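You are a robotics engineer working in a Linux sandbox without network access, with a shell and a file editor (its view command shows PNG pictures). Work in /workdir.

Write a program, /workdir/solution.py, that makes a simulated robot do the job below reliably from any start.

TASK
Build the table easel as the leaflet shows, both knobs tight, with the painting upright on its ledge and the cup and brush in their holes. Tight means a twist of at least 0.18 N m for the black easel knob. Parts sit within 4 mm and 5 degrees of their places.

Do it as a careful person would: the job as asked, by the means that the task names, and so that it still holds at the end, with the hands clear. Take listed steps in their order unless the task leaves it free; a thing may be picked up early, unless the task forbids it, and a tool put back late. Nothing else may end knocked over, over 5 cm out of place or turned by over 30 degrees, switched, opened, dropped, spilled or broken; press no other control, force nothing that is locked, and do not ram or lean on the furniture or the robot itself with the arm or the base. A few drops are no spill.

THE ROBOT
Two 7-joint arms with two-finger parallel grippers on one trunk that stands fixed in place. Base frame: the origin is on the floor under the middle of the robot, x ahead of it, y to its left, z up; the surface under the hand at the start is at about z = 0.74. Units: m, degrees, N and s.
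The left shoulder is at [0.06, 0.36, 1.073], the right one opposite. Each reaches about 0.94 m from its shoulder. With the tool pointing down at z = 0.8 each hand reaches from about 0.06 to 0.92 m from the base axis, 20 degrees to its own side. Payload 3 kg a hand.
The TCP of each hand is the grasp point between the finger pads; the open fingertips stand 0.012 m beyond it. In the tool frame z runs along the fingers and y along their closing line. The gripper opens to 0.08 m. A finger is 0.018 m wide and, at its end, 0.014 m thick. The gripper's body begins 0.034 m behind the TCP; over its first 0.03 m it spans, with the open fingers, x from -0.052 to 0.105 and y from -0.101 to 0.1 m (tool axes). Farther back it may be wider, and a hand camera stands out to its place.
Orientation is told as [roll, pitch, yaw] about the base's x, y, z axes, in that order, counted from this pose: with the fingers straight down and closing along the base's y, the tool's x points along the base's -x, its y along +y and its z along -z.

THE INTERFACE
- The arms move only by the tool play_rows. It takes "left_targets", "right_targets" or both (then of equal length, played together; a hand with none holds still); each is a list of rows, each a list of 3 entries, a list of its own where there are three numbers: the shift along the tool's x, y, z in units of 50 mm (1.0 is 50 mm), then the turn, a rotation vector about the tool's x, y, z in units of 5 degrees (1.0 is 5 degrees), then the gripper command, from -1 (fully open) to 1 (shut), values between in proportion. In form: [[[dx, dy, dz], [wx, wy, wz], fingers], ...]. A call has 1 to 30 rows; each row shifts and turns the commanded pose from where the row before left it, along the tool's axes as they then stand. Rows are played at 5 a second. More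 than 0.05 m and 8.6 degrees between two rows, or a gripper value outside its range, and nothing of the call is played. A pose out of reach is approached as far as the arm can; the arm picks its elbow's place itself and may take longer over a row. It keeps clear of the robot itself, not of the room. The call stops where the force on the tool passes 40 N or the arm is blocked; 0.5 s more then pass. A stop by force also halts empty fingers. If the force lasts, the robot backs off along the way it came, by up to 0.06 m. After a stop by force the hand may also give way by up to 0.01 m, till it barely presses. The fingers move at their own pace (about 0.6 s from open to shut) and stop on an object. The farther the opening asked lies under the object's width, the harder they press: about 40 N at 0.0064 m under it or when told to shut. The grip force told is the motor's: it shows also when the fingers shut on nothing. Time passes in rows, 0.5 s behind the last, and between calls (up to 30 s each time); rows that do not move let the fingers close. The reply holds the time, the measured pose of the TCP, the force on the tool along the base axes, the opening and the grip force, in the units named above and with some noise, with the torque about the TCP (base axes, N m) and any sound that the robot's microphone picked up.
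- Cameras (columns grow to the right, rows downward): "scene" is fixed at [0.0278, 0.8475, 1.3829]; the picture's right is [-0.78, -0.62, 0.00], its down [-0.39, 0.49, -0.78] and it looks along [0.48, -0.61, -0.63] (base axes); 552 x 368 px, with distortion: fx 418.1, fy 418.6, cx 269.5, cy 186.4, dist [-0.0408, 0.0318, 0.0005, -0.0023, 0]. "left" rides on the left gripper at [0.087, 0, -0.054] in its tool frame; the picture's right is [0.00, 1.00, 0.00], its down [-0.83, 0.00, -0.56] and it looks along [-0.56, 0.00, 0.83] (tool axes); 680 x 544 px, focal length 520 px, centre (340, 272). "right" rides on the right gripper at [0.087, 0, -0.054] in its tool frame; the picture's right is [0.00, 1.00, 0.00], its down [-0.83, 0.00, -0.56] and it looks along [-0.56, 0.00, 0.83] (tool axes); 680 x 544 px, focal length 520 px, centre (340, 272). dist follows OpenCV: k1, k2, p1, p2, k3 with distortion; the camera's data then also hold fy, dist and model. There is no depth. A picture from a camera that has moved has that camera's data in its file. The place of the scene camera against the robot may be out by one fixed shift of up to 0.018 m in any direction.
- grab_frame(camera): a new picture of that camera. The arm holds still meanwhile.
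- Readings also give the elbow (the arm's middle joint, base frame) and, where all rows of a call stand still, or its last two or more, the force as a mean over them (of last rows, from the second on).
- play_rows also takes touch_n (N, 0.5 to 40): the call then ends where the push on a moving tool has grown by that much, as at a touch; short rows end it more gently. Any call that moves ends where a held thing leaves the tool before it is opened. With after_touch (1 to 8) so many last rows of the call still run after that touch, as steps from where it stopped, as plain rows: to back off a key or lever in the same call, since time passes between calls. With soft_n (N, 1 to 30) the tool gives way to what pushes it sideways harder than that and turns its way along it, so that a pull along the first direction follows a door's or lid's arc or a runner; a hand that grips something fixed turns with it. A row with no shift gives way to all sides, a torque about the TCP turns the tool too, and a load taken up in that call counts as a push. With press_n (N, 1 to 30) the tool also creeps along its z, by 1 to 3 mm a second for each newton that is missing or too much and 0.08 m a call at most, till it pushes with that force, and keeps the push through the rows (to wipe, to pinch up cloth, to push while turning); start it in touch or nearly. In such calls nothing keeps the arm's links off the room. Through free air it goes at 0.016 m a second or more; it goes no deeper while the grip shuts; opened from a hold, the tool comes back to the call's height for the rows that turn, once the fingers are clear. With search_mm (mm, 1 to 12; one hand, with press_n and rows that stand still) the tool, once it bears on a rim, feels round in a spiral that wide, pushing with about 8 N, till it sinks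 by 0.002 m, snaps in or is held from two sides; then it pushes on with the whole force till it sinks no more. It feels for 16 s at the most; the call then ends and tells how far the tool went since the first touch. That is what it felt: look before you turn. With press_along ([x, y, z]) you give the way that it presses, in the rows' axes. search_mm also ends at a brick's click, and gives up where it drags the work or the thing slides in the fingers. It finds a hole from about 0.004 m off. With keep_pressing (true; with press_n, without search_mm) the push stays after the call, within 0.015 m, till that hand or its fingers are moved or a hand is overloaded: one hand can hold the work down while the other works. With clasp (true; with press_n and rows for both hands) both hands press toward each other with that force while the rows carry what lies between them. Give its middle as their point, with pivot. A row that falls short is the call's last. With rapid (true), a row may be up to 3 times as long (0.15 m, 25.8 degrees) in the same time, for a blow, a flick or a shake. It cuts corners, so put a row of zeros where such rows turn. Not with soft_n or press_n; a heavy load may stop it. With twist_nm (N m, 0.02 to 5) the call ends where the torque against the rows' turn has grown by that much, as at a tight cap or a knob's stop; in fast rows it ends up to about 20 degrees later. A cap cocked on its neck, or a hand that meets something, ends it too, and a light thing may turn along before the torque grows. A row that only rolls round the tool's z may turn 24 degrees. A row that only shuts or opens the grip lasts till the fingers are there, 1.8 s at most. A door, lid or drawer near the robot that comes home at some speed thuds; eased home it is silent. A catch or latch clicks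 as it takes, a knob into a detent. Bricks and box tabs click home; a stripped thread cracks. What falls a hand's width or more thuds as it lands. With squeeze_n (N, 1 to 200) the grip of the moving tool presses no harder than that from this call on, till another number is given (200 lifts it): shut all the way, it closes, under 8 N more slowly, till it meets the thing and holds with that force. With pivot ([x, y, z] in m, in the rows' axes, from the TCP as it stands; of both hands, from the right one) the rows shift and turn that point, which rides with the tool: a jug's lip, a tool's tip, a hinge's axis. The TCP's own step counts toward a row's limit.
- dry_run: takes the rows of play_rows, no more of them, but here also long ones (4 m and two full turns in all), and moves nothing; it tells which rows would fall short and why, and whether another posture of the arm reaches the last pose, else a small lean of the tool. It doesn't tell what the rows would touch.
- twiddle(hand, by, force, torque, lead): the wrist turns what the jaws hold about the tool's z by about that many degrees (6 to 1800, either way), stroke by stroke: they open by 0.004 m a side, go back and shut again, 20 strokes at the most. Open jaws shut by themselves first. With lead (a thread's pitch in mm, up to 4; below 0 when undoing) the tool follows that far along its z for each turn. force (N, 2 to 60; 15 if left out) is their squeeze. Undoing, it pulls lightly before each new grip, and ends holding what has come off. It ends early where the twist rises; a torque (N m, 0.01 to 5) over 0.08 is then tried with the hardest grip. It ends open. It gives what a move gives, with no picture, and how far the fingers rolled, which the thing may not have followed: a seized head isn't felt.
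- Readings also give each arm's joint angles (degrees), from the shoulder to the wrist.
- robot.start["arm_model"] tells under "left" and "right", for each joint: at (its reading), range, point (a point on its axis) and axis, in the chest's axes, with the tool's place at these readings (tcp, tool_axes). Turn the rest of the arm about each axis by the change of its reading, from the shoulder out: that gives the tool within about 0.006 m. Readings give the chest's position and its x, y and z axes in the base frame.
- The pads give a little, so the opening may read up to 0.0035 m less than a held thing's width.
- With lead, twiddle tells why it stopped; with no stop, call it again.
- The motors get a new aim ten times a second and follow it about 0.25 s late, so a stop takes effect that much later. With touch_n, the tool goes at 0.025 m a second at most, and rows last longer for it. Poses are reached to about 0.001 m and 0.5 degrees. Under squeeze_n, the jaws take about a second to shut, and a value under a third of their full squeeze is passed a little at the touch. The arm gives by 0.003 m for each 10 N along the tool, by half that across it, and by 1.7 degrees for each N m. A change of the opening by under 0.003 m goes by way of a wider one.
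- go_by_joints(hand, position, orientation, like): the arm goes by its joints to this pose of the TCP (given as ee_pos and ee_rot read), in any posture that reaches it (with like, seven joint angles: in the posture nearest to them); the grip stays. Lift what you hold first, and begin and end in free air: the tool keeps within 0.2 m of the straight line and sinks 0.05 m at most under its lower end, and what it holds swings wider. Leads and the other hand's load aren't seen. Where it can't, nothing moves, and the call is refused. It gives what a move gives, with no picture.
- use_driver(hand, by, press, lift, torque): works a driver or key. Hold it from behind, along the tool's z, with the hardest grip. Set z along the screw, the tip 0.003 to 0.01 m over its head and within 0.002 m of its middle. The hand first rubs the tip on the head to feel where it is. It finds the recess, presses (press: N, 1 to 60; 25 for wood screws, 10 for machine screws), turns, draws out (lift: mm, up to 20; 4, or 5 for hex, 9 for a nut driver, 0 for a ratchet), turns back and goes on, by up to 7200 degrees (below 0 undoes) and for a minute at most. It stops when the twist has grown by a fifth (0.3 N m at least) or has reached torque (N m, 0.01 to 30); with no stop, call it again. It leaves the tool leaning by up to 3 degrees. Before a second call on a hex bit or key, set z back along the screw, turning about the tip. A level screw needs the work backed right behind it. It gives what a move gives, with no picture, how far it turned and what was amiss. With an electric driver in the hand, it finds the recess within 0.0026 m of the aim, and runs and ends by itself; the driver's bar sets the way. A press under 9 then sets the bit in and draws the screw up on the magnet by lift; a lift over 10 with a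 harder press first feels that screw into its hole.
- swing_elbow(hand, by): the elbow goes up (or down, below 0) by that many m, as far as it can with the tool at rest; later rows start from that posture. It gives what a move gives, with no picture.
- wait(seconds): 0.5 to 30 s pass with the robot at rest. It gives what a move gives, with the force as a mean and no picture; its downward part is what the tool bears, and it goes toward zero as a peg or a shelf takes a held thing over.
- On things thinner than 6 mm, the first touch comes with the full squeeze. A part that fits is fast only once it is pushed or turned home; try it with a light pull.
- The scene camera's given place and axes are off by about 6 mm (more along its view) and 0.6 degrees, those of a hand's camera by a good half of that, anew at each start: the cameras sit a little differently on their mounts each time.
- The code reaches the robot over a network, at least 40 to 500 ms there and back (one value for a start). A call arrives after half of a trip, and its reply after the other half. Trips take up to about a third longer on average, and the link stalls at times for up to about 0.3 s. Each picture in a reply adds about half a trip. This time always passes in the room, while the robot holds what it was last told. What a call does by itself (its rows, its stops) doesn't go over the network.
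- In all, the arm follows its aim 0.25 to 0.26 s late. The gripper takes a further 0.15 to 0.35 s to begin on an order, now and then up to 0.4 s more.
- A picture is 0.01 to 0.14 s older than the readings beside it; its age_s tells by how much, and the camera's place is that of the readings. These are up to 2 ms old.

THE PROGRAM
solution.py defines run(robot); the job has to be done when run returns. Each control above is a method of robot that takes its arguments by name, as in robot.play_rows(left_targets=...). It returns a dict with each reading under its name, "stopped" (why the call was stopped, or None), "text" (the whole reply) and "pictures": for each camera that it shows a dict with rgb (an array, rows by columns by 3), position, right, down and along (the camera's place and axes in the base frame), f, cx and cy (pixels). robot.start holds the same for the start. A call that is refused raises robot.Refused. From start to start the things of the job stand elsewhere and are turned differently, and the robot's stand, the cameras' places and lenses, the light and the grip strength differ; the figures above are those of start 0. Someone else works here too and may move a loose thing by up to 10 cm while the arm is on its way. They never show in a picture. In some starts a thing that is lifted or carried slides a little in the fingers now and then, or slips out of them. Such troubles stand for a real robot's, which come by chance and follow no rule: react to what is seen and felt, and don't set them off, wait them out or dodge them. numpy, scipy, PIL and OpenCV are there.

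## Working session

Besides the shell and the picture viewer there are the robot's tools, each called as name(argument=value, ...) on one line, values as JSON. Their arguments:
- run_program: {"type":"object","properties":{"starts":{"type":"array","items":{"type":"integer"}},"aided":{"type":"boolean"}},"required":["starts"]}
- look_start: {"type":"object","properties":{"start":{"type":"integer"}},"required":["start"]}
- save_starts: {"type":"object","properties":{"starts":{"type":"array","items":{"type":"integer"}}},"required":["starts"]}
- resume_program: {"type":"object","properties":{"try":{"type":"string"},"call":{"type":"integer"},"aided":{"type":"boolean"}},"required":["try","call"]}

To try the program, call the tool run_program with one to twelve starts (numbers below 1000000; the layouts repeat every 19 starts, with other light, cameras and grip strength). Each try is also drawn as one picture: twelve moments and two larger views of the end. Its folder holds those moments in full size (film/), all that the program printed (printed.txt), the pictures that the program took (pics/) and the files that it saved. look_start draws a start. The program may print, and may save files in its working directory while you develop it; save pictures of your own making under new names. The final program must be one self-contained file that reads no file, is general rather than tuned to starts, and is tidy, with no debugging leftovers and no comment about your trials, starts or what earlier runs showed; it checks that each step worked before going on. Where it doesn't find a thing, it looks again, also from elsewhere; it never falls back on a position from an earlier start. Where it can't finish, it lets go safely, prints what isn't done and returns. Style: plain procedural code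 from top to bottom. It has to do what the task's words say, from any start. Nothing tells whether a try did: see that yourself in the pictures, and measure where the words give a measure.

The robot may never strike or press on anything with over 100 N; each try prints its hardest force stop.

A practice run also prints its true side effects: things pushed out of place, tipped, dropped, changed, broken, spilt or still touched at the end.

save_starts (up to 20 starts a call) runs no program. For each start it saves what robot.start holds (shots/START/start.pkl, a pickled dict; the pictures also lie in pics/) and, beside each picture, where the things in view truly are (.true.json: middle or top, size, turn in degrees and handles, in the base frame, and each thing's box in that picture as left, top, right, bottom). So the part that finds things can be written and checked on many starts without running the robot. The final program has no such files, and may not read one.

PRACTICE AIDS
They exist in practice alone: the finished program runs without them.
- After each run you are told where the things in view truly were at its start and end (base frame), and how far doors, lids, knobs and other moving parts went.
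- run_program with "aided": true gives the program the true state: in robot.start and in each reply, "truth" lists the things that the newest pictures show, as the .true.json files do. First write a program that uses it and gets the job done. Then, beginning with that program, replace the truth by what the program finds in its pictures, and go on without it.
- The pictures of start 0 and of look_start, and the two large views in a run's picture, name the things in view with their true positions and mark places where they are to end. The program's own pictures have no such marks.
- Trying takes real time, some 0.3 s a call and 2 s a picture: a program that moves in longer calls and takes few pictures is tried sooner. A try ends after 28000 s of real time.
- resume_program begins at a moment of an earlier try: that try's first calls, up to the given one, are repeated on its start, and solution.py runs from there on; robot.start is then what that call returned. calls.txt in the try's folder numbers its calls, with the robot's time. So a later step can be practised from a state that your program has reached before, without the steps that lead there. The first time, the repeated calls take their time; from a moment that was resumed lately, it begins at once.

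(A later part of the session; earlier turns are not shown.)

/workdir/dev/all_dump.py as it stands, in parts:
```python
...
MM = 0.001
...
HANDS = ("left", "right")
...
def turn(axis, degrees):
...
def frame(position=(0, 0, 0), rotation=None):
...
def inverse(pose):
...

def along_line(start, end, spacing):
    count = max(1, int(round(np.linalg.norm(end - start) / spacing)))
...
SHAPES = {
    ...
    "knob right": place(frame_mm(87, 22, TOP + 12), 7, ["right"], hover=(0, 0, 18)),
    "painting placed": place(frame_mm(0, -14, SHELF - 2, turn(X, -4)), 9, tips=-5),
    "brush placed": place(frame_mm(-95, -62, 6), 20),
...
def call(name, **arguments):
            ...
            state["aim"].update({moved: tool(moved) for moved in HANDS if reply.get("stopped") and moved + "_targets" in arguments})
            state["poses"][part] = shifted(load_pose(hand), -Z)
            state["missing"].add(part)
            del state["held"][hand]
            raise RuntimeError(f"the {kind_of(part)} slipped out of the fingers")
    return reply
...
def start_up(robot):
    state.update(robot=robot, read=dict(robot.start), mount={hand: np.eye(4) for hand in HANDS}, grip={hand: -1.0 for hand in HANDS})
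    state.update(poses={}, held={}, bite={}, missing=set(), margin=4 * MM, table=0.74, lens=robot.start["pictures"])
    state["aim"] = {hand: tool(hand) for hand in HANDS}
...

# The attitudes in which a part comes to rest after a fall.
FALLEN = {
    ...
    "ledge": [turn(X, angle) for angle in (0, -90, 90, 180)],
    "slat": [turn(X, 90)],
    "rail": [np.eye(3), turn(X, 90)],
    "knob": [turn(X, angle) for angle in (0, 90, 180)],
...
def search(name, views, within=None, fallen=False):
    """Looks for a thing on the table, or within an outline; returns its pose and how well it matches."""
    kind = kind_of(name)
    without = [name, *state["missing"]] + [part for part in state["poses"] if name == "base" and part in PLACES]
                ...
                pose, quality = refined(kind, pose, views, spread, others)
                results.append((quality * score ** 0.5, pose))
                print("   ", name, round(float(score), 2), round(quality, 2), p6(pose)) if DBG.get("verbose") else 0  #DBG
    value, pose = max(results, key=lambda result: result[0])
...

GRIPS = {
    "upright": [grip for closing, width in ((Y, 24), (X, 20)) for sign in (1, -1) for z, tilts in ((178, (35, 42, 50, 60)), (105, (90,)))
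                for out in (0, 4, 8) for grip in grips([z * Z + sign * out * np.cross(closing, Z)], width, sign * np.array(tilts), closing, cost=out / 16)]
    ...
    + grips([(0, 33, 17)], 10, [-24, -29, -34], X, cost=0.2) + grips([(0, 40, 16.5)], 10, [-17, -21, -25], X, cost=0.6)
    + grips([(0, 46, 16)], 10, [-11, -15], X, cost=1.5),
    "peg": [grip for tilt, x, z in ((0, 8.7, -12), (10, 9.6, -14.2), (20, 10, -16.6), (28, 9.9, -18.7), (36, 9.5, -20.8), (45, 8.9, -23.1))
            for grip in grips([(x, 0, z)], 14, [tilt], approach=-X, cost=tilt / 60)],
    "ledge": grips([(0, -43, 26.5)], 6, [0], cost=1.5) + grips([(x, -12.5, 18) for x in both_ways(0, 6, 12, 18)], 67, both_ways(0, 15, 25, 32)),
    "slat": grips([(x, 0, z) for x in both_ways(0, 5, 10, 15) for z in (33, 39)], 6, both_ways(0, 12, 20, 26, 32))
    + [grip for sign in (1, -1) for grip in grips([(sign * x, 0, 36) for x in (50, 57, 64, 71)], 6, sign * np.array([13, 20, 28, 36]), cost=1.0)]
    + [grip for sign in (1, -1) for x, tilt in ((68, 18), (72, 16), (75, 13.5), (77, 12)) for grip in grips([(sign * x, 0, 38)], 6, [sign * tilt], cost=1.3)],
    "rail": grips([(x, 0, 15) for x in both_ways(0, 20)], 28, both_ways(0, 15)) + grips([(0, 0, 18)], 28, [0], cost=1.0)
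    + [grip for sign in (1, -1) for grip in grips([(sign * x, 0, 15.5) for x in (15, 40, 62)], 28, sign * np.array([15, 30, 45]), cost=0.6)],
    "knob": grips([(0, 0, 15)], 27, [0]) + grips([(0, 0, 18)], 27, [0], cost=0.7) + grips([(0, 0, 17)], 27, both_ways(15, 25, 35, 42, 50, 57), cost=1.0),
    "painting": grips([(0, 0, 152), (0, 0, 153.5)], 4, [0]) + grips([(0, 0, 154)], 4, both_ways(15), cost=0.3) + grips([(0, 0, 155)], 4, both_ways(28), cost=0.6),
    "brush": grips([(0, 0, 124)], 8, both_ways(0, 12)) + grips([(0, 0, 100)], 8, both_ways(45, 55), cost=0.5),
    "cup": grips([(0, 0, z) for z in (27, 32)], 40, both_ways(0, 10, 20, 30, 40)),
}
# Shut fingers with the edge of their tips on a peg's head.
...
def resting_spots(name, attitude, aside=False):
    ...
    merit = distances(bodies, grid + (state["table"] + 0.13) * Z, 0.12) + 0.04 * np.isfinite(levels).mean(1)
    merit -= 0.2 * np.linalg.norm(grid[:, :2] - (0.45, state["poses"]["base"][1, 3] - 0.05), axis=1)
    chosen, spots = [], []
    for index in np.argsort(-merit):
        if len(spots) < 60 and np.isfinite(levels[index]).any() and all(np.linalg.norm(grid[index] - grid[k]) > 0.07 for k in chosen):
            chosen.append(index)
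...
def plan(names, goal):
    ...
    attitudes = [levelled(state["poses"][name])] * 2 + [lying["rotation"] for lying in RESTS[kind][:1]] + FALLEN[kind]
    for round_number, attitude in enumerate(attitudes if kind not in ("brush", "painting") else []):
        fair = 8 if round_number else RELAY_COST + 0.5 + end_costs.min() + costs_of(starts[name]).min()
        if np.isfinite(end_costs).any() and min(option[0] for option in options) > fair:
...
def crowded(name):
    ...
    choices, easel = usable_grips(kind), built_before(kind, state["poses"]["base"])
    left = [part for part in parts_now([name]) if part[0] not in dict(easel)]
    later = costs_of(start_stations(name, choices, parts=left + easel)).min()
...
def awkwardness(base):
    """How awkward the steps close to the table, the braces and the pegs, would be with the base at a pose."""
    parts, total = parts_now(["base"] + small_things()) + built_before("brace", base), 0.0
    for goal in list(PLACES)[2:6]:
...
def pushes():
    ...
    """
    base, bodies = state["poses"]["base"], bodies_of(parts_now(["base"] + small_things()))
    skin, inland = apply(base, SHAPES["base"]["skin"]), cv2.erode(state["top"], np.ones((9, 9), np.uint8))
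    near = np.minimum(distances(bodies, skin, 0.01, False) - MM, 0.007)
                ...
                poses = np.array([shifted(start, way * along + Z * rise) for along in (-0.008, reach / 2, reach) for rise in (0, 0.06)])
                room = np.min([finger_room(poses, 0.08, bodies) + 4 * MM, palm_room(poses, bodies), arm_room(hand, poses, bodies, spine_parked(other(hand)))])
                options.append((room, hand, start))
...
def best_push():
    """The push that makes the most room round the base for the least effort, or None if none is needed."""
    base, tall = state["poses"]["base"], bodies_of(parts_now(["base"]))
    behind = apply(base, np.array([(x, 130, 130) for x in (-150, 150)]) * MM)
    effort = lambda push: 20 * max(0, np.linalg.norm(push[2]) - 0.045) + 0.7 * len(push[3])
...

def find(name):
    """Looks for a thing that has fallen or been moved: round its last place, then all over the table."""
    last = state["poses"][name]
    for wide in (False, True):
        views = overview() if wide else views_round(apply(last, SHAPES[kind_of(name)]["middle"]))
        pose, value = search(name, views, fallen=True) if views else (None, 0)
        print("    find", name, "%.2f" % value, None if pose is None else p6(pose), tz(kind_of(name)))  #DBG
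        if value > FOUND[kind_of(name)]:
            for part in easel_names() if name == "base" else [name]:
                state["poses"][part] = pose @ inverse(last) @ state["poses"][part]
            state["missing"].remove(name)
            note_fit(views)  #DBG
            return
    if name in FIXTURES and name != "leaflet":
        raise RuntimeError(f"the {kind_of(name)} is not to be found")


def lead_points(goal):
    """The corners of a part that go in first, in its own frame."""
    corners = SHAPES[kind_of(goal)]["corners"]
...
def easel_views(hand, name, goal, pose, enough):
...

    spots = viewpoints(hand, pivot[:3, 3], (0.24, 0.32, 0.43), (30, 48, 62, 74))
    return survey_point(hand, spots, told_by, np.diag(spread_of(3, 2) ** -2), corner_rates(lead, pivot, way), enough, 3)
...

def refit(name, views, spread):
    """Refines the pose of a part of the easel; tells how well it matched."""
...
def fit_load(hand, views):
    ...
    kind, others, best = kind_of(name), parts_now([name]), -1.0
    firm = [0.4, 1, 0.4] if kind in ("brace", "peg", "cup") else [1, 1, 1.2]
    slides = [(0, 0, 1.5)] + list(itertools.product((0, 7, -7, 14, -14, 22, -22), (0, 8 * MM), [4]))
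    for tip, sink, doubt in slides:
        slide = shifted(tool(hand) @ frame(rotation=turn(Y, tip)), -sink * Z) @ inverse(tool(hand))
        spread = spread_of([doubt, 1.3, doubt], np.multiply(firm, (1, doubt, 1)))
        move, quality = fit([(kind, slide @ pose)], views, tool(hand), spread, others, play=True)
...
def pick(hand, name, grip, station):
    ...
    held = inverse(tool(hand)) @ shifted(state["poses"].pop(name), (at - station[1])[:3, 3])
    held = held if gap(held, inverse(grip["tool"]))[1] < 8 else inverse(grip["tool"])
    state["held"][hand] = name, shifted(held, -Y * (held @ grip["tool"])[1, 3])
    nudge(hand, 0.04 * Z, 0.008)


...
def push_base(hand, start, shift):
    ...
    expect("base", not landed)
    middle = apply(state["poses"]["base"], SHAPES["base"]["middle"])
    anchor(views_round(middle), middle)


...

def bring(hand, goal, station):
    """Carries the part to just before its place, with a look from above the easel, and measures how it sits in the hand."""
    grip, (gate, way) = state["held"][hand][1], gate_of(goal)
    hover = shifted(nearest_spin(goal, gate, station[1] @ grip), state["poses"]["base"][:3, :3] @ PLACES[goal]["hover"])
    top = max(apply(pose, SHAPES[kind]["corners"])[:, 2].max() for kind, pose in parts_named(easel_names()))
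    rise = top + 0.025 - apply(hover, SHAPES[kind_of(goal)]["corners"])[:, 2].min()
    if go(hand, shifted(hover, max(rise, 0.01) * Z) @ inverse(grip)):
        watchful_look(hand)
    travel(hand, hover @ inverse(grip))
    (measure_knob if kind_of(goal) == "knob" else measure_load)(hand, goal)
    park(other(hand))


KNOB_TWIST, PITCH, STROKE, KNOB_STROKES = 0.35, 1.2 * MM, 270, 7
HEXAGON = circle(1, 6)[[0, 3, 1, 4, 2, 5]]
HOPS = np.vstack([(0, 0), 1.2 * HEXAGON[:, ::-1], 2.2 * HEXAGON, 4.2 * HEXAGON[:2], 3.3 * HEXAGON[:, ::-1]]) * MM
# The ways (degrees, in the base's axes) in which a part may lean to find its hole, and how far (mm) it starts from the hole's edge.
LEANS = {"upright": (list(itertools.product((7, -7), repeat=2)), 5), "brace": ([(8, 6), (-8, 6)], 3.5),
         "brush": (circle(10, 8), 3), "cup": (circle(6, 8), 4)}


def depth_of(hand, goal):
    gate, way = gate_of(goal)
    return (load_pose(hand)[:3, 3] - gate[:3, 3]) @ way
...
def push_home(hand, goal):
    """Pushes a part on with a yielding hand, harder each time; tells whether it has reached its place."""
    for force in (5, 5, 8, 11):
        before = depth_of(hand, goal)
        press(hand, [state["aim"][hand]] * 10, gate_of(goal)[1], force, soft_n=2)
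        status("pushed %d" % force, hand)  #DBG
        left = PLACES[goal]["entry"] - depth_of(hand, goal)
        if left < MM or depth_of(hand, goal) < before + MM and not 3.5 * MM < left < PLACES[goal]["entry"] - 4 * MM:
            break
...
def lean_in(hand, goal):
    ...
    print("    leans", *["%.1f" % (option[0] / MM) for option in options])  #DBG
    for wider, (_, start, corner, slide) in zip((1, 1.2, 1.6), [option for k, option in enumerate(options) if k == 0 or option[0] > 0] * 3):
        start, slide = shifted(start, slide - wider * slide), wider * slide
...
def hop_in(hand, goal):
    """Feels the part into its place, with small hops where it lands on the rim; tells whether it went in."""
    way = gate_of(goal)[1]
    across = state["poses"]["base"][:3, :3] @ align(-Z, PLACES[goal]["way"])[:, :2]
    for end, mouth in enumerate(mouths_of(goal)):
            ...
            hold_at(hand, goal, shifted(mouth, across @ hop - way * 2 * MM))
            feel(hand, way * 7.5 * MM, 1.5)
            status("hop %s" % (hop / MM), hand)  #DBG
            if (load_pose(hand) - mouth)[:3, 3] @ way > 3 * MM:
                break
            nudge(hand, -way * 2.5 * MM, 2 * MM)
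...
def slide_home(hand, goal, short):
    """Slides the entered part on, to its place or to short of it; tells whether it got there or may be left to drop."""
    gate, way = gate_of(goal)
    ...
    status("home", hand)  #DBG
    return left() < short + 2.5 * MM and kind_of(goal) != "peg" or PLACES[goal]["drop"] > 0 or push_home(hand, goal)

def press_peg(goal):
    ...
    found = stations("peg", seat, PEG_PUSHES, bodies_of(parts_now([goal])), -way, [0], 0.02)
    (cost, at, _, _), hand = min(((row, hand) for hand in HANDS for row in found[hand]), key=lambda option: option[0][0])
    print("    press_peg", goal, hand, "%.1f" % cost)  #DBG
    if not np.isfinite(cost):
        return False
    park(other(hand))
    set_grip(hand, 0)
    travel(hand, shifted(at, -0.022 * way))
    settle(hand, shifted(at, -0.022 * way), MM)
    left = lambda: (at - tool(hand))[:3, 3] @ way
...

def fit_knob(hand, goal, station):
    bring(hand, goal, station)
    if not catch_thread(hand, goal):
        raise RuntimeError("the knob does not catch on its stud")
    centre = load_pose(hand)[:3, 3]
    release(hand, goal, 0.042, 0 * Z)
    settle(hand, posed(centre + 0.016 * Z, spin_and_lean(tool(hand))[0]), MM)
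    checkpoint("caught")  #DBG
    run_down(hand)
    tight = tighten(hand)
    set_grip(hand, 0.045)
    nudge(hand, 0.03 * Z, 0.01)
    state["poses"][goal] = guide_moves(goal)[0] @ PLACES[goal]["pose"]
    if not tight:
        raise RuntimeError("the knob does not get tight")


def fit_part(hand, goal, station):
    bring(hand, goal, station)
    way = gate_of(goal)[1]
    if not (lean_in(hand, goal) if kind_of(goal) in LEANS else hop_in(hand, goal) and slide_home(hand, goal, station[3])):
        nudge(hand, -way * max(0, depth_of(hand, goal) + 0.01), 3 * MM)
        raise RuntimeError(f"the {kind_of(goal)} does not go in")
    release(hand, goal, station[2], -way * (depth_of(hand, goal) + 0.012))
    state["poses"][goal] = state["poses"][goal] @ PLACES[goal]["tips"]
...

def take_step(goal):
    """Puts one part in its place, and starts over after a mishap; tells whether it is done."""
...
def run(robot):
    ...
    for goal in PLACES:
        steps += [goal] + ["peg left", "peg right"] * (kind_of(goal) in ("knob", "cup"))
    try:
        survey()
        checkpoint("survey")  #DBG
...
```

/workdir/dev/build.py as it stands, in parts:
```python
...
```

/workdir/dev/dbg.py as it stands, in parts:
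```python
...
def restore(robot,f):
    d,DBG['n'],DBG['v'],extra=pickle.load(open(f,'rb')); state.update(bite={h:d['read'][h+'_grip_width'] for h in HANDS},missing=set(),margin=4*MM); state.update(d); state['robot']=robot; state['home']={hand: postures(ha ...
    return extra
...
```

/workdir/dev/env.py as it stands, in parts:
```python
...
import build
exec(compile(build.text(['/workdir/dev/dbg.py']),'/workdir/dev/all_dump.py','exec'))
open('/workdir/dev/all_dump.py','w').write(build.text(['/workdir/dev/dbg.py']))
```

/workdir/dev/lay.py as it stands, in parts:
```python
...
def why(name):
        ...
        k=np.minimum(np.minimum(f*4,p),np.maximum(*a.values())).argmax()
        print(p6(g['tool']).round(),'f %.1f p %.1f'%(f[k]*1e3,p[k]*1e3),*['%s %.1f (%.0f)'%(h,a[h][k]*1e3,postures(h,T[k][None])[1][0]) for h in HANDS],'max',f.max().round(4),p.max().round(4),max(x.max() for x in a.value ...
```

```bash
cd /workdir/dev; cat > t_home.py <<'E'
from env import *
for f in sorted(glob.glob('/workdir/runs/04[45]*/dev.txt')):
    L=open(f).read().split('\n'); out=[]
    for i,l in enumerate(L):
        if l.startswith('    home'):
            pl=[x for x in L[:i] if x.startswith('  plan')][-1]; k=pl.split()[2]
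            if k in('slat','ledge'):
                z=float(re.search(r'\[([^\]]*)\]',l)[1].split()[2]); drop=float(pl.split()[-1])
                nx=[x for x in L[i:] if x.startswith('== call')][0]
                seat=[x for x in L[i:] if x.startswith('    seat')][:1]
                n=len(out); 
                out.append('%s z%.0f d%.0f %s%s'%(k[0],z,drop,'STOP ' if 'STOP' in l else '','' if 'done' in nx else 'TROUBLE'))
    print(f[14:-8],' | '.join(out))
E
python3 t_home.py; grep -h "^    load" ../runs/045*/dev.txt | awk '{print $2}' | sort | uniq -c | tr '\n' ' '; python3 - <<'E'
import re,glob,numpy as np
for f in sorted(glob.glob('/workdir/runs/04[45]*/dev.txt')):
    for l in open(f):
        if l.startswith('    load'):
            v=np.array(re.search(r'\[([^\]]*)\]',l)[1].split(),float)
            if np.linalg.norm(v[:3])>3 or np.linalg.norm(v[3:])>4: print(f[14:-8],l.strip()[:120])
E
```

```text
044_start19 
044_start22 l z69 d0 STOP  | s z118 d36  | s z122 d0 STOP  | s z172 d12 
044_start23 
044_start24 l z69 d0 STOP  | s z118 d36  | s z122 d0 STOP  | s z160 d0 STOP 
044_start25 l z70 d0 STOP  | s z118 d36  | s z122 d0 STOP 
044_start28 
044_start29 l z68 d0 STOP  | s z118 d36  | s z121 d0 STOP  | s z160 d0 STOP 
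044_start30 l z69 d0 STOP  | s z118 d36  | s z122 d0 STOP  | s z173 d12 
044_start31 l z69 d0 STOP  | s z119 d36  | s z123 d0 STOP  | s z172 d12 
044_start33 
044_start34 l z69 d0 STOP  | s z118 d36  | s z122 d0 STOP  | s z161 d0 STOP 
044_start37 
045_start38 
045_start39 l z69 d0 STOP  | s z118 d36  | s z122 d0 STOP  | s z161 d0 STOP 
045_start40 l z68 d0 STOP  | s z117 d36  | s z122 d0 STOP  | s z161 d0 STOP 
045_start41 
045_start42 l z69 d0 STOP  | s z118 d36  | s z121 d0 STOP  | s z161 d0 STOP 
045_start43 l z67 d0  | s z118 d36  | s z122 d0 STOP  | s z160 d0 STOP 
045_start44 l z193 d0 STOP TROUBLE
045_start45 l z69 d0 STOP  | s z119 d36  | s z179 d0 STOP TROUBLE
045_start46 l z68 d0 STOP  | s z118 d36  | s z121 d0 STOP  | s z160 d0 STOP 
045_start47 l z68 d0 STOP  | s z119 d36  | s z122 d0 STOP  | s z161 d0 STOP 
045_start48 l z69 d0 STOP  | s z107 d24  | s z123 d0 STOP  | s z162 d0 STOP 
045_start49 l z69 d0 STOP  | s z118 d36  | s z122 d0 STOP  | s z161 d0 STOP 
     21 brace       8 brush       7 cup      15 knob      10 ledge       7 painting      26 peg      12 rail      26 slat      26 upright 044_start19 load brace 2 0.95 [-2.98 -0.93 -1.66  0.04  1.91 -0.13] [0.23 0.33 0.22 0.35 0.43 0.35]
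044_start19 load peg 1 0.91 [-1.14 -0.51 -3.28  0.01  1.13 -0.01] [0.92 1.26 1.16 0.4  1.64 0.4 ]
044_start19 load peg 1 0.56 [ -0.99   0.92   1.05  -0.   -21.78  -0.01] [3.  1.5 3.  0.4 3.  0.4]
044_start22 load brush 0.92 [-3.43 -0.6   0.02 -0.11  0.45 -0.02] [0.27 0.33 3.   0.25 0.19 1.5 ]
044_start23 load upright 1 0.89 [ 3.29  0.69  4.36 -0.19  0.    0.52] [0.95 0.61 1.86 0.41 0.84 0.32]
044_start24 load brace 1 0.99 [-0.17 -0.66 -3.84 -0.28  2.18  0.43] [0.21 0.18 0.16 0.27 0.32 0.23]
044_start24 load rail 0.99 [-2.91 -1.64 -0.43 -1.67  0.01 -0.09] [0.12 0.2  0.1  0.23 0.07 0.14]
044_start24 load cup 0.91 [ 1.41  1.75 -2.35 -0.16  3.13  0.06] [0.24 0.27 0.13 0.33 0.38 0.39]
044_start25 load upright 1 0.96 [ 3.09  0.6  -1.62 -0.02  0.16 -0.6 ] [0.13 0.09 0.09 0.23 0.06 0.2 ]
044_start25 load brace 2 0.97 [ 0.56 -3.81 -2.68  0.18  1.61 -0.1 ] [0.24 0.39 0.23 0.35 0.36 0.35]
044_start25 load brush 0.94 [-2.61  3.27 -0.04 -0.24 -0.07  0.  ] [0.25 0.34 3.   0.25 0.19 1.5 ]
044_start25 load cup 0.94 [ 1.67  1.59 -2.25 -0.16  1.33  0.06] [0.16 0.21 0.17 0.35 0.42 0.39]
044_start28 load peg 2 1.00 [  3.69   0.9    1.54  -0.01 -19.16  -0.01] [1.61 1.06 1.22 0.4  1.88 0.4 ]
044_start28 load peg 2 0.83 [ 1.53 -1.14 -5.15  0.05  6.89 -0.07] [0.85 1.37 1.41 0.4  2.26 0.4 ]
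044_start28 load peg right astray 0.46 [ -0.58  -0.68  -8.29   0.01 -20.98  -0.01] [1.28 1.33 0.73 0.4  1.77 0.4 ]
044_start29 load slat 3 0.96 [ 1.61 -0.24  5.7   1.11 -0.66 -0.43] [0.17 0.2  0.16 0.28 0.12 0.16]
044_start29 load slat 2 0.93 [ 5.15 -0.13  0.76 -0.88 -0.45 -0.24] [0.2  0.17 0.16 0.31 0.17 0.14]
044_start29 load rail 0.87 [ 4.11 -0.27 -0.23 -0.27 -0.63 -0.72] [0.2  0.19 0.09 0.21 0.05 0.1 ]
044_start30 load cup 0.79 [-2.14 -3.27  0.31  0.14 -0.82 -0.02] [0.2  0.67 0.29 0.37 0.5  0.4 ]
044_start31 load upright 2 0.90 [ 0.48 -2.16  2.89 -0.52  0.86 -0.08] [0.69 1.08 1.25 0.48 0.62 0.5 ]
044_start31 load brace 1 0.90 [-3.64 -1.79 -0.77 -0.53  2.08  0.4 ] [0.27 0.27 0.28 0.32 0.49 0.34]
044_start31 load peg 1 0.87 [-2.91 -1.9  -0.39  0.06 -0.33 -0.06] [0.35 0.22 0.27 0.39 0.84 0.37]
044_start31 load slat 3 0.90 [-2.66 -1.77  0.3  -0.22 -0.45 -0.65] [0.12 0.14 0.14 0.18 0.09 0.09]
044_start31 load brush 0.85 [-0.84  3.19 -0.14 -1.05  1.25  0.03] [0.24 0.35 3.   0.26 0.17 1.5 ]
044_start34 load brace 1 0.85 [-3.92  1.68 -0.38 -0.5   0.07  0.21] [0.43 0.27 0.32 0.33 0.6  0.36]
044_start34 load slat 1 0.91 [-1.81  1.44 -2.55  0.5   0.11 -0.97] [0.17 0.17 0.11 0.31 0.13 0.13]
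044_start34 load slat 3 0.93 [-1.42  2.41 -3.18  1.45  0.22  0.31] [0.15 0.17 0.1  0.31 0.11 0.14]
044_start34 load rail 0.88 [ 3.43 -0.5  -0.19  0.29 -1.2  -0.46] [0.13 0.12 0.15 0.29 0.07 0.16]
044_start34 load cup 0.90 [ 3.06 -0.55 -2.13  0.25 -0.11 -0.09] [0.32 0.43 0.31 0.37 0.43 0.4 ]
044_start37 load brace 1 0.85 [-2.98 -1.71 -1.53  0.12  1.13  0.56] [0.16 0.24 0.18 0.29 0.28 0.3 ]
044_start37 load peg 2 0.94 [-0.57  0.6   3.46 -0.04 -0.96  0.09] [0.47 0.55 0.7  0.4  1.26 0.39]
044_start37 load peg 1 0.94 [-1.64 -0.2   0.93  0.01  4.6  -0.03] [0.23 0.13 0.21 0.38 0.49 0.26]
045_start39 load upright 2 0.91 [-2.41 -0.92  2.14 -0.44  0.23  0.04] 342 288 272 222
045_start40 load peg 1 0.85 [ 3.55 -1.09  0.12  0.   -1.24  0.05] 57 47 63 73
045_start40 load peg 1 0.87 [-3.31  1.74  1.08 -0.11  0.44  0.2 ] 67 66 66 62
045_start40 load brush placed astray 0.91 [ 1.77  2.43  0.14  1.87 -0.92  0.01] 139 131 0 135
045_start42 load ledge 0.87 [ 2.12  2.14 -0.38  0.28 -0.29 -0.08] 501 443 371 100
045_start42 load rail 0.98 [-3.29 -0.27  0.29 -0.39  1.04 -0.01] 232 204 172 54
045_start43 load ledge 0.94 [-0.19 -0.71  3.6  -2.73 -0.02 -0.11] 460 388 451 102
045_start44 load peg 1 0.78 [-4.02 -0.97  0.6   0.06 -1.5  -0.11] 63 57 23 62
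045_start44 load ledge 0.94 [-1.53  1.21  3.21  3.67 -0.01 -0.07] 421 499 384 77
045_start45 load upright 2 0.95 [-7.87  0.2  13.94 -0.25 -0.52  0.15] 238 205 274 180
045_start45 load slat 2 0.90 [-4.78 -1.59 10.03  0.43 16.05 -0.01] 186 187 172 48
045_start45 load rail 0.92 [-2.51  0.32 -2.57 -0.04  5.57  0.07] 217 206 150 58
045_start46 load knob 2 0.27 0.75 [ 1.95 -0.18  5.81  0.1   2.28 -0.  ]
045_start48 load ledge 0.88 [-3.72  0.08 -0.15  0.53  1.    0.02] 398 390 500 116
045_start48 load slat 3 0.85 [-2.74 -0.29  7.22  0.16  1.15  0.33] 190 208 155 44
```

```bash
cd /workdir/dev; cat > e2.py <<'E'
from ed import *
# ---- kit
sub('20','''place(frame_mm(0, -14, SHELF - 2, turn(X, -4)), 9, tips=-5)''','''place(frame_mm(0, -14, SHELF - 2, turn(X, -4)), 11, way=unit(np.array([0, -2, -3])), hover=(0, 0, 12), tips=-5)''')
# ---- motion
sub('40','''            state["poses"][part] = shifted(load_pose(hand), -Z)
            state["missing"].add(part)
            del state["held"][hand]
''','''            if state["placing"]:
                state["poses"][state["placing"]] = load_pose(hand)
            else:
                state["poses"][part] = shifted(load_pose(hand), -Z)
                state["missing"].add(part)
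            del state["held"][hand]
''')
redef('40','travel','''
def reach(hand, end):
    """Goes to a pose, if need be by way of the hand's parking place and with the other hand out of the way; tells whether it could."""
    if go(hand, end, 8):
        return True
    checkpoint("detour", hand=hand, end=end)  #DBG
    if other(hand) not in state["held"]:
        park(other(hand))
    if go(hand, end, 4):
        return True
    park(hand)
    return go(hand, end, 17)


def travel(hand, end):
    if not reach(hand, end):
        checkpoint("no way", hand=hand, end=end)  #DBG
        raise RuntimeError(f"there is no clear way for the {hand} hand")
''')
sub('40','''    state.update(poses={}, held={}, bite={}, missing=set(), margin=4 * MM, table=0.74, lens=robot.start["pictures"])''',
'''    state.update(poses={}, held={}, bite={}, missing=set(), tried={}, tight=set(), placing=None)
    state.update(margin=4 * MM, table=0.74, lens=robot.start["pictures"])''')
sub('/workdir/dev/dbg.py',"missing=set(),margin=4*MM)","missing=set(),margin=4*MM,tried={},tight=set(),placing=None)")
sub('10','''def along_line''','''def along_line''')
sub('50','''    "slat": [turn(X, 90)],
    "rail": [np.eye(3), turn(X, 90)],''','''    "slat": [turn(X, 90), turn(Y, 90)],
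    "rail": [np.eye(3), turn(X, 90), turn(Y, 90)],''')
sub('50','''# The attitudes in which a part comes to rest after a fall.''','''# The attitudes in which a part can come to rest after a fall, or be stood for a new grip.''')
sub('50','''                results.append((quality * score ** 0.5, pose))
''','''                tried = [np.linalg.norm(apply(pose, SHAPES[kind]["middle"]) - spot) < 0.015 for spot in state["tried"].get(name, [])]
                results.append((quality * score ** 0.5 * 0.8 ** sum(tried), pose))
''')
sub('50','''"""Looks for a thing on the table, or within an outline; returns its pose and how well it matches."""''','''"""Looks for a thing on the table, or within an outline; returns its pose and how well it matches.
    A match counts for less where the thing was already sought in vain."""''')
# ---- grips
sub('60','''GRIPS = {
''','''def low_grips(point, width, tilts, closing, approach):
    """Ways to hold a part that has fallen over, with the fingers' lowest corners at a point."""
    heights = 12 * np.cos(np.radians(tilts)) + 9 * np.abs(np.sin(np.radians(tilts)))
    return [grip for tilt, height in zip(tilts, heights) for grip in grips([point - height * approach], width, [tilt], closing, approach, 1.0)]


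GRIPS = {
''')
sub('60','''    + grips([(0, 46, 16)], 10, [-11, -15], X, cost=1.5),''','''    + grips([(0, 46, 16)], 10, [-11, -15], X, cost=1.5)
    + [grip for sign in (1, -1) for grip in low_grips((-3.8 * sign, 22.5, 5), 45, -sign * np.array([0, 38, 45]), Y, -sign * X)],''')
sub('60','''            for grip in grips([(x, 0, z)], 14, [tilt], approach=-X, cost=tilt / 60)],''','''            for grip in grips([(x, 0, z)], 14, [tilt], approach=-X, cost=tilt / 60)] + low_grips((-5.8, 0, -6), 14, [-45], Y, -X),''')
sub('60','''6, [0], cost=1.5) + grips([(x, -12.5, 18)''','''6, [0], cost=5) + grips([(x, -12.5, 18)''')
sub('60','''sign * np.array([13, 20, 28, 36]), cost=1.0)]''','''sign * np.array([13, 20, 28, 36]), cost=1.0)]
    + [grip for x in both_ways(0, 25, 50) for grip in low_grips((x, -1.8, 19.5), 39, -np.sign(x) * np.array([0, 22, 32]), Z, -Y)]''')
sub('60','''sign * np.array([15, 30, 45]), cost=0.6)],''','''sign * np.array([15, 30, 45]), cost=0.6)]
    + [grip for x in both_ways(30) for grip in low_grips((x, -2, 6), 12, -np.sign(x) * np.array([0, 30, 45]), Z, -Y)],''')
sub('60','''grips([(0, 0, 17)], 27, both_ways(15, 25, 35, 42, 50, 57), cost=1.0),''','''grips([(0, 0, 17)], 27, both_ways(15, 25, 35, 42, 50, 57), cost=1.0)
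    + low_grips((-11.3, 0, 17), 27, [-38, -45], Y, -X) + low_grips((-11.3, 0, -2.2), 27, [38, 45], Y, -X)
    + low_grips((-11.3, 0, 8.7), 27, [0], Y, -X) + low_grips((0, 0, 12), 27, [0], Y, Z),''')
sub('60','''grips([(0, 0, 100)], 8, both_ways(45, 55), cost=0.5),''','''grips([(0, 0, 100)], 8, both_ways(45, 55), cost=0.5)
    + low_grips((-3, 0, 85), 8, [0, -25, -35, -45], Y, -X),''')
sub('60','''40, both_ways(0, 10, 20, 30, 40)),''','''40, both_ways(0, 10, 20, 30, 40))
    + low_grips((-10, 0, 29), 40, [-35, -45], Y, -X) + low_grips((-10, 0, 5), 40, [35, 45], Y, -X),''')
sub('60','''    merit -= 0.2 * np.linalg.norm(grid[:, :2] - (0.45, state["poses"]["base"][1, 3] - 0.05), axis=1)
''','''    merit -= 0.2 * np.linalg.norm(grid[:, :2] - (0.45, state["poses"]["base"][1, 3] - 0.05), axis=1)
    columns, rows = np.round(to_cells(grid)).astype(int).T
    merit += np.minimum(CELL * cv2.distanceTransform(state["top"], cv2.DIST_L2, 3)[rows, columns], 0.11)
''')
sub('60','''    for round_number, attitude in enumerate(attitudes if kind not in ("brush", "painting") else []):
''','''    for round_number, attitude in list(enumerate(attitudes))[3 * (kind in ("brush", "painting")):]:
''')
# ---- seeing
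redef('70','find','''
def find(name):
    """Looks for a thing that has fallen or been moved: round its last place, then all over the table."""
    kind, last, found = kind_of(name), state["poses"][name], [(None, 0.0)]
    for wide in (False, True):
        views = overview() if wide else views_round(apply(last, SHAPES[kind]["middle"]))
        found += [search(name, views, fallen=True)] if views else []
        pose, value = max(found, key=lambda result: result[1])
        print("    find", name, "%.2f" % found[-1][1], None if found[-1][0] is None else p6(found[-1][0]), tz(kind), [view["id"] for view in views])  #DBG
        if value > FOUND[kind] + 0.2 * (not wide and kind != "base"):
            for part in easel_names() if name == "base" else [name]:
                state["poses"][part] = pose @ inverse(last) @ state["poses"][part]
            state["missing"].remove(name)
            state["tried"].setdefault(name, []).append(apply(pose, SHAPES[kind]["middle"]))
            note_fit(views)  #DBG
            return
    if name in FIXTURES and name != "leaflet":
        raise RuntimeError(f"the {kind} is not to be found")
''')
sub('70','''    firm = [0.4, 1, 0.4] if kind in ("brace", "peg", "cup") else [1, 1, 1.2]
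    slides = [(0, 0, 1.5)] + list(itertools.product((0, 7, -7, 14, -14, 22, -22), (0, 8 * MM), [4]))
''','''    firm = {"painting": 0.2, "upright": 1, "ledge": 1, "rail": 1, "brush": 1}.get(kind, 0.4)
    observed = shown([(kind, pose)], [view for view in views if view["hand"] != hand], others) > 40
    slides = [(0, 0, 1.5 if observed else 0.5)] + list(itertools.product((0, 7, -7, 14, -14, 22, -22), (0, 8 * MM), [4]))
''')
sub('70','''spread_of([doubt, 1.3, doubt], np.multiply(firm, (1, doubt, 1)))''','''spread_of([doubt, min(doubt, 1.3), doubt], [min(doubt, firm), doubt, min(doubt, firm)])''')
sub('70','''(0.24, 0.32, 0.43), (30, 48, 62, 74))''','''(0.24, 0.32, 0.43), (30, 48, 62, 74))''')
# ---- work
sub('80','''    held = held if gap(held, inverse(grip["tool"]))[1] < 8 else inverse(grip["tool"])
''','''    held = held if gap(held, inverse(grip["tool"]))[1] < 8 else inverse(grip["tool"])
    held = frame(rotation=align((held @ grip["tool"])[:3, 1], Y)) @ held
    state["tried"].pop(name, None)
''')
redef('80','bring','''
def bring(hand, goal, station):
    """Carries the part to just before its place, with a look from above the easel, and measures how it sits in the hand.
    Returns the station, which is another if the part has slid in the fingers."""
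    grip, (gate, way) = state["held"][hand][1], gate_of(goal)
    hover = shifted(nearest_spin(goal, gate, station[1] @ grip), state["poses"]["base"][:3, :3] @ PLACES[goal]["hover"])
    top = max(apply(pose, SHAPES[kind]["corners"])[:, 2].max() for kind, pose in parts_named(easel_names()))
    rise = top + 0.025 - apply(hover, SHAPES[kind_of(goal)]["corners"])[:, 2].min()
    if go(hand, shifted(hover, max(rise, 0.01) * Z) @ inverse(grip)):
        watchful_look(hand)
    travel(hand, hover @ inverse(grip))
    (measure_knob if kind_of(goal) == "knob" else measure_load)(hand, goal)
    park(other(hand))
    distance, angle = gap(inverse(grip), inverse(state["held"][hand][1]))
    if distance > (3.5 if kind_of(goal) == "knob" else 5) * MM or angle > 5:
        station = end_stations(goal, [grip_now(hand)])[hand][0]
        if kind_of(goal) == "knob" or not np.isfinite(station[0]):
            set_aside(hand)
            raise RuntimeError(f"the {kind_of(goal)} has slid in the fingers")
        travel(hand, nearest_spin(goal, hover, load_pose(hand)) @ inverse(state["held"][hand][1]))
    state["placing"] = goal
    return station
''')
sub('80','''    for force in (5, 5, 8, 11):
        before = depth_of(hand, goal)
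''','''    for force in (5, 5, 8, 11):
        before = depth_of(hand, goal)
''')
sub('80','''not 3.5 * MM < left < PLACES[goal]["entry"] - 4 * MM:''','''not 3.5 * MM < left < PLACES[goal]["entry"] - (8 if kind_of(goal) == "peg" else 4) * MM:''')
sub('80','''    for wider, (_, start, corner, slide) in zip((1, 1.2, 1.6),''','''    for wider, (_, start, corner, slide) in zip((1, 1.35, 1.7),''')
sub('80','''    way = gate_of(goal)[1]
    across =''','''    way, inside = gate_of(goal)[1], (7.5 if kind_of(goal) == "peg" else 3) * MM
    across =''')
sub('80','''            feel(hand, way * 7.5 * MM, 1.5)''','''            feel(hand, way * (inside + 4.5 * MM), 1.5)''')
sub('80','''@ way > 3 * MM:
                break''','''@ way > inside:
                break''')
sub('80','''"""Slides the entered part on, to its place or to short of it; tells whether it got there or may be left to drop."""''','''"""Slides the entered part on, to its place or to short of it, from where it drops; tells whether it got there."""''')
sub('80','''    return left() < short + 2.5 * MM and kind_of(goal) != "peg" or PLACES[goal]["drop"] > 0 or push_home(hand, goal)''',
'''    return left() < short + (12 if PLACES[goal]["drop"] else 2.5) * MM and kind_of(goal) != "peg" or short == 0 and push_home(hand, goal)''')
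sub('80','''    (cost, at, _, _), hand = min(((row, hand) for hand in HANDS for row in found[hand]), key=lambda option: option[0][0])
    print("    press_peg", goal, hand, "%.1f" % cost)  #DBG
    if not np.isfinite(cost):
        return False
    park(other(hand))
    set_grip(hand, 0)
    travel(hand, shifted(at, -0.022 * way))
''','''    options = sorted(((cost, at, hand) for hand in HANDS for cost, at, _, _ in found[hand] if np.isfinite(cost)), key=lambda option: option[0])
    for cost, at, hand in options[:5]:
        print("    press_peg", goal, hand, "%.1f" % cost)  #DBG
        park(other(hand))
        set_grip(hand, 0)
        if reach(hand, shifted(at, -0.022 * way)):
            break
    else:
        return False
''')
redef('80','fit_knob','''
def fit_knob(hand, goal, station):
    bring(hand, goal, station)
    if not catch_thread(hand, goal):
        raise RuntimeError("the knob does not catch on its stud")
    centre = load_pose(hand)[:3, 3]
    release(hand, goal, 0.042, 0 * Z)
    settle(hand, posed(centre + 0.016 * Z, spin_and_lean(tool(hand))[0]), MM)
    checkpoint("caught")  #DBG
    run_down(hand)
    tighten(hand, goal)


def tighten_again(hand, goal):
    """Goes back to a knob that is on its stud, and turns it tight."""
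    above = [posed(state["poses"][goal][:3, 3] + 0.046 * Z, spin) for spin in range(0, 360, 30)]
    above = above[arm_room(hand, np.array(above), bodies_of(parts_now()), spine_parked(other(hand)), 0.1).argmax()]
    park(other(hand))
    set_grip(hand, 0.042)
    travel(hand, above)
    settle(hand, above, MM)
    nudge(hand, -0.03 * Z, 0.004, touch_n=3)
    tighten(hand, goal)
''')
redef('80','tighten','''
def tighten(hand, goal):
    """Turns the knob on until a new grip no longer moves it before the twist has risen."""
    for _ in range(8):
        reply = call("twiddle", hand=hand, by=1800, lead=PITCH / MM, torque=KNOB_TWIST, force=40)
        state["aim"][hand] = tool(hand)
        status("twiddle %s %s" % (reply["fingers rolled"], reply["stopped"]), hand)  #DBG
        if "torque asked for" in (reply["stopped"] or "") and abs(reply["fingers rolled"]) < 20:
            state["tight"].add(goal)
            break
    set_grip(hand, 0.045)
    nudge(hand, 0.03 * Z, 0.01)
    state["poses"][goal] = guide_moves(goal)[0] @ PLACES[goal]["pose"]
    if goal not in state["tight"]:
        raise RuntimeError("the knob does not get tight")
''')
sub('80','''    bring(hand, goal, station)
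    way = gate_of(goal)[1]
    if not (lean_in''','''    station, way = bring(hand, goal, station), gate_of(goal)[1]
    if not (lean_in''')
sub('80','''    middle = apply(state["poses"]["base"], SHAPES["base"]["middle"])
    anchor(views_round(middle), middle)
''','''    look_over_easel()
''')
sub('70','''def refit(''','''def look_over_easel():
    middle = apply(state["poses"]["base"], SHAPES["base"]["middle"])
    anchor(views_round(middle), middle)


def refit(''')
redef('90','take_step','''
def try_step(goal, afresh):
    """Puts one part in its place, or checks it if it is there already. Afresh means with a new grip and a new look at the easel."""
    kind = kind_of(goal)
    for hand in list(state["held"]) if afresh or goal == "base" else ():
        set_aside(hand)
    for name in sorted(state["missing"]):
        if kind_of(name) in ("base", kind) or goal == "base":
            find(name)
    if afresh:
        look_over_easel()
    if goal == "base" or afresh and kind in ("upright", "brace", "peg") and "ledge placed" not in state["poses"]:
        make_room()
    if goal not in state["poses"]:
        state["worker"], station = fetch(goal)
        (fit_knob if kind == "knob" else fit_part)(state["worker"], goal, station)
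    elif goal == "base" or kind == "peg" and press_peg(goal):
        return
    check_seat(state["worker"], goal)
    if kind == "knob" and goal not in state["tight"]:
        tighten_again(state["worker"], goal)


def take_step(goal):
    """Does one step, and starts over after a mishap; tells whether it is done."""
    troubles = []
    for attempt in range(9):
        state["margin"] = max(1, 4 - attempt) * MM
        try:
            state["placing"] = None
            try_step(goal, len(troubles) > 1 and troubles[-1] == troubles[-2] and "slipped" not in troubles[-1])
            checkpoint("done " + goal)  #DBG
            state["placing"] = None
            return True
        except (RuntimeError, state["robot"].Refused) as trouble:
            print(f"{goal}: {trouble}")
            checkpoint("trouble")  #DBG
            state["placing"] = None
            troubles.append(str(trouble))
            if troubles[-4:] == [str(trouble)] * 4 or troubles[-2:] == [str(trouble)] * 2 and "to be found" in str(trouble): return False  #DBG
            if "not go in" not in str(trouble) and "not catch" not in str(trouble):
                back_off()
    return False
''')
sub('90','''        steps += [goal] + ["peg left", "peg right"] * (kind_of(goal) in ("knob", "cup"))
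''','''        steps += [goal] + ["peg left", "peg right"] * (kind_of(goal) in ("knob", "cup"))
    steps.append("painting placed")
''')
E
python3 e2.py && python3 - <<'E'
from env import *
for k in GRIPS: print(k,len(GRIPS[k]),len(usable_grips(k)))
E
```

```text
upright 124 114
brace 130 130
peg 14 14
ledge 100 72
slat 362 362
rail 68 62
knob 40 40
painting 12 12
brush 22 21
cup 44 44
```

```bash
cd /workdir/dev; cat > e3.py <<'E'
from ed import *
sub('60','for x in both_ways(0, 25, 50) for grip in low_grips','for x in both_ways(10, 45) for grip in low_grips')
sub('60','''parts, total = parts_now(["base"] + small_things())''','''parts, total = parts_now(easel_names() + small_things())''')
sub('60','''bodies_of(parts_now(["base"] + small_things()))
''','''bodies_of(parts_now(easel_names() + small_things()))
    riders = bodies_of(parts_named(set(easel_names()) - {"base"}))
''')
sub('60','''palm_room(poses, bodies), arm_room(hand, poses, bodies, spine_parked(other(hand)))])''','''palm_room(poses, bodies + riders),
                               arm_room(hand, poses, bodies + riders, spine_parked(other(hand)))])''')
sub('60','''bodies_of(parts_now(["base"]))
    behind''','''bodies_of(parts_now(easel_names()))
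    behind''')
sub('60','''    left = [part for part in parts_now([name]) if part[0] not in dict(easel)]''','''    left = [part for part in parts_now([name]) if part[0] not in dict(easel)]''')
E
python3 e3.py; sed -i 's/postures(h,T\[k\]\[None\])\[1\]\[0\]/postures(h,T[k][None])[1][0]/' lay.py; export OMP_NUM_THREADS=1 OPENBLAS_NUM_THREADS=1; (python3 t_plan.py 0 1 2 3 4 5 6 7 8 9 > /tmp/p1.txt 2>&1 &) ; python3 t_plan.py 10 11 12 13 14 15 16 17 18 > /tmp/p2.txt 2>&1; sleep 20; cat /tmp/p1.txt /tmp/p2.txt | cut -c1-190 | grep -v "aside\|push" | head -120
```

```text
start 10 [389.  32. -85.]
  upright r  | 7.4 l 0@[  8   0 105] w24 pick 1.5/t0 put 0.6/t0 | 2.8 l 0@[  8   0 178] w24 pick 1.2/t55 put 1.1/t35
  peg right  | 7.0 r 0@[ 10   0 -14] w14 pick 2.7/t10 put 0.5/t10 | 1.7 l 0@[ 10   0 -19] w14 pick 0.6/t28 put 0.6/t40
  40 s
start 11 [490.  93. -90.]
  ledge pla  | 6.7 l e@[  0 -43  26] w6 pick 1.6/t1 put 0.1/t0
  40 s
start 12 [539. 190. -97.]
  41 s
start 13 [638. 198. 173.]
  51 s
start 14 [630. 162.   2.]
  39 s
start 15 [ 642.  140. -104.]
  rail plac  | 2.3 r l@[62  0 16] w28 pick 1.2/t30 put 0.5/t30
  61 s
start 16 [536. 179.   2.]
  upright r  | 6.5 l 1@[  8   0 105] w24 pick 1.3/t1 put 0.5/t0 | 2.1 r 1@[  8   0 178] w24 pick 0.9/t48 put 0.7/t42
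  upright l  | 7.3 l 2@[  8   0 105] w24 pick 1.2/t1 put 0.6/t0 | 3.0 r 2@[  8   0 178] w24 pick 1.5/t55 put 1.0/t35
  44 s
start 17 [532. 147. -18.]
  42 s
start 18 [632. 248. 162.]
  rail plac  | 1.8 l l@[ 0  0 18] w28 pick 0.8/t1 put 0.0/t0
  37 s
```

```bash
sleep 45; cat /tmp/p1.txt | cut -c1-190 | head -70
```

```text
start 0 [593. 235. -89.]
  push left [-8.49 23.51 -0.01] 0.0 6 s
  42 s
start 1 [560. 177.   1.]
  rail plac  | 3.5 l l@[20  0 15] w28 pick 1.5/t0 put 0.0/t0 | 0.0 l l@[-20   0  15] w28 pick 0.0/t0 put 0.0/t0
  41 s
start 2 [451. 138.  -5.]
  upright r  | 7.9 l 1@[  8   0 178] w24 pick 0.8/t30 put 0.4/t30 | 3.4 r 1@[  8   0 178] w24 pick 1.6/t40 put 1.4/t50
  upright l  | 6.9 l 0@[  8   0 105] w24 pick 2.2/t0 put 0.0/t0 | 2.1 l 0@[  8   0 178] w24 pick 0.6/t40 put 1.0/t50
  brace lef  | 6.9 r 0@[ 0 14 24] w10 pick 0.2/t20 put 0.4/t20 | 4.3 r 0@[ 0 40 16] w10 pick 0.7/t25 put 3.1/t25
  ledge pla  | 7.5 l e@[  0 -43  26] w6 pick 2.3/t0 put 0.2/t0
  50 s
start 3 [546. 237. -84.]
  aside knob 0 right 3.1 [389.19 213.21] -> [380.  -30.  746.9]
  aside knob 1 left 3.5 [409.87 122.53] -> [440.   490.   747.16]
  push left [-63.26  14.92  -0.01] 0.0 25 s
  aside rail left 5.9 [450.25 436.57] -> [700. 630. 740.]
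  brace lef  | 7.2 l 1@[ 0 14 24] w10 pick 0.2/t20 put 1.0/t20 | 4.0 l 1@[ 0 26 17] w10 pick 2.6/t34 put 1.4/t34
  brace rig  | 7.6 l 0@[ 0 14 24] w10 pick 0.2/t20 put 1.0/t20 | 4.4 l 0@[ 0 26 17] w10 pick 2.6/t34 put 1.8/t34
  ledge pla  | 6.9 l e@[  0 -43  26] w6 pick 1.2/t3 put 0.7/t0
  90 s
start 4 [581. 141. -92.]
  ledge pla  | 7.3 l e@[  0 -12  18] w67 pick 0.1/t14 put 0.2/t15 | 5.1 r e@[  0 -43  26] w6 pick 0.0/t0 put 0.1/t0
  42 s
start 5 [533. 145.  25.]
  43 s
start 6 [496. 130. -87.]
  upright r  | 7.1 l 1@[  8   0 105] w24 pick 1.9/t0 put 0.0/t0 | 2.6 l 1@[  8   0 178] w24 pick 0.6/t40 put 1.5/t50
  brace rig  | 7.0 r 1@[ 0 14 24] w10 pick 0.0/t10 put 0.0/t10 | 4.9 l 1@[ 0 26 17] w10 pick 1.8/t34 put 3.1/t34
  ledge pla  | 7.1 l e@[  0 -43  26] w6 pick 1.9/t0 put 0.2/t0
  40 s
start 7 [656. 131. -84.]
  push left [-63.21  15.13  -0.  ] 0.0 17 s
  rail plac  | 1.4 r l@[62  0 16] w28 pick 0.4/t30 put 0.4/t30
  knob righ  | 10.7 l 1@[ 4  0 17] w27 pick 6.4/t45 put 1.3/t45 | 0.0 l 1@[ 0  0 15] w27 pick 0.0/t0 put 0.0/t0
  61 s
start 8 [488. 205.   5.]
  brace lef  | 7.3 r 0@[ 0 14 24] w10 pick 0.0/t10 put 0.0/t10 | 5.2 l 0@[ 0 33 17] w10 pick 1.7/t34 put 3.3/t34
  ledge pla  | 7.0 l e@[  0 -43  26] w6 pick 1.8/t2 put 0.2/t0
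  33 s
start 9 [593. 149. -94.]
  push left [-36.82  15.64  -0.  ] 0.0 4 s
  upright r  | 6.6 l 1@[  4   0 105] w24 pick 0.8/t0 put 0.0/t0 | 2.1 l 1@[  4   0 178] w24 pick 0.9/t40 put 1.0/t50
  peg left   | 5.1 l 2@[ 10   0 -19] w14 pick 4.0/t28 put 0.6/t40
  54 s
```

```bash
cd /workdir/dev; cat > t_l.py <<'E'
from lay import *
for i in (2,3,4,6,8,11):
    P=setup(i,'ledge placed'); ch=usable_grips('ledge')
    e=costs_of(end_stations('ledge placed',ch)); s=costs_of(start_stations('ledge',ch)); E=end_stations('ledge placed',ch)
    print(i,p6(P['base'])[[0,1,5]],p6(P['ledge'])[[0,1,2,5]])
    for k,g in enumerate(ch):
        if np.isfinite(e[:,k]).any(): print('   ',p6(g['tool']).round(),'end',e[:,k],'drop',[round(E[h][k][3]*1000) for h in HANDS],'start',s[:,k])
E
python3 t_l.py | cut -c1-150 | head -70
```

```text
2 [451.46 137.52  -5.33] [ 424.13  411.72  752.6  -179.92]
    [  0. -43.  26. 180.   0. 180.] end [0.21 0.08] drop [0, 0] start [2.26  inf]
    [  0. -43.  26. 180.   0.   0.] end [0.21 0.08] drop [0, 0] start [2.26  inf]
3 [546.35 236.99 -84.27] [420.12 741.26 745.53 164.17]
    [  0. -43.  26. 180.   0. 180.] end [0.15  inf] drop [0, 0] start [1.18  inf]
    [  0. -43.  26. 180.   0.   0.] end [2.74 0.47] drop [0, 0] start [0.08  inf]
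4 [580.67 141.41 -91.69] [539.16 385.78 748.59  36.45]
    [  0. -43.  26. 180.   0. 180.] end [0.08  inf] drop [0, 0] start [inf inf]
    [  0. -43.  26. 180.   0.   0.] end [ inf 0.08] drop [0, 0] start [inf inf]
6 [495.73 129.62 -87.45] [ 455.39  402.01  752.34 -173.33]
    [  0. -43.  26. 180.   0. 180.] end [0.16  inf] drop [0, 0] start [1.89  inf]
    [  0. -43.  26. 180.   0.   0.] end [ inf 0.08] drop [0, 0] start [1.89  inf]
8 [487.97 204.86   5.14] [444.06 497.54 749.01 168.2 ]
    [  0. -43.  26. 180.   0. 180.] end [0.19 0.08] drop [0, 0] start [inf inf]
    [  0. -43.  26. 180.   0.   0.] end [0.19 0.08] drop [0, 0] start [1.77  inf]
11 [490.18  93.07 -90.01] [ 477.47  358.71  752.63 -176.99]
    [  0. -43.  26. 180.   0. 180.] end [0.12  inf] drop [0, 0] start [1.59  inf]
    [  0. -43.  26. 180.   0.   0.] end [ inf 0.08] drop [0, 0] start [1.59  inf]
```

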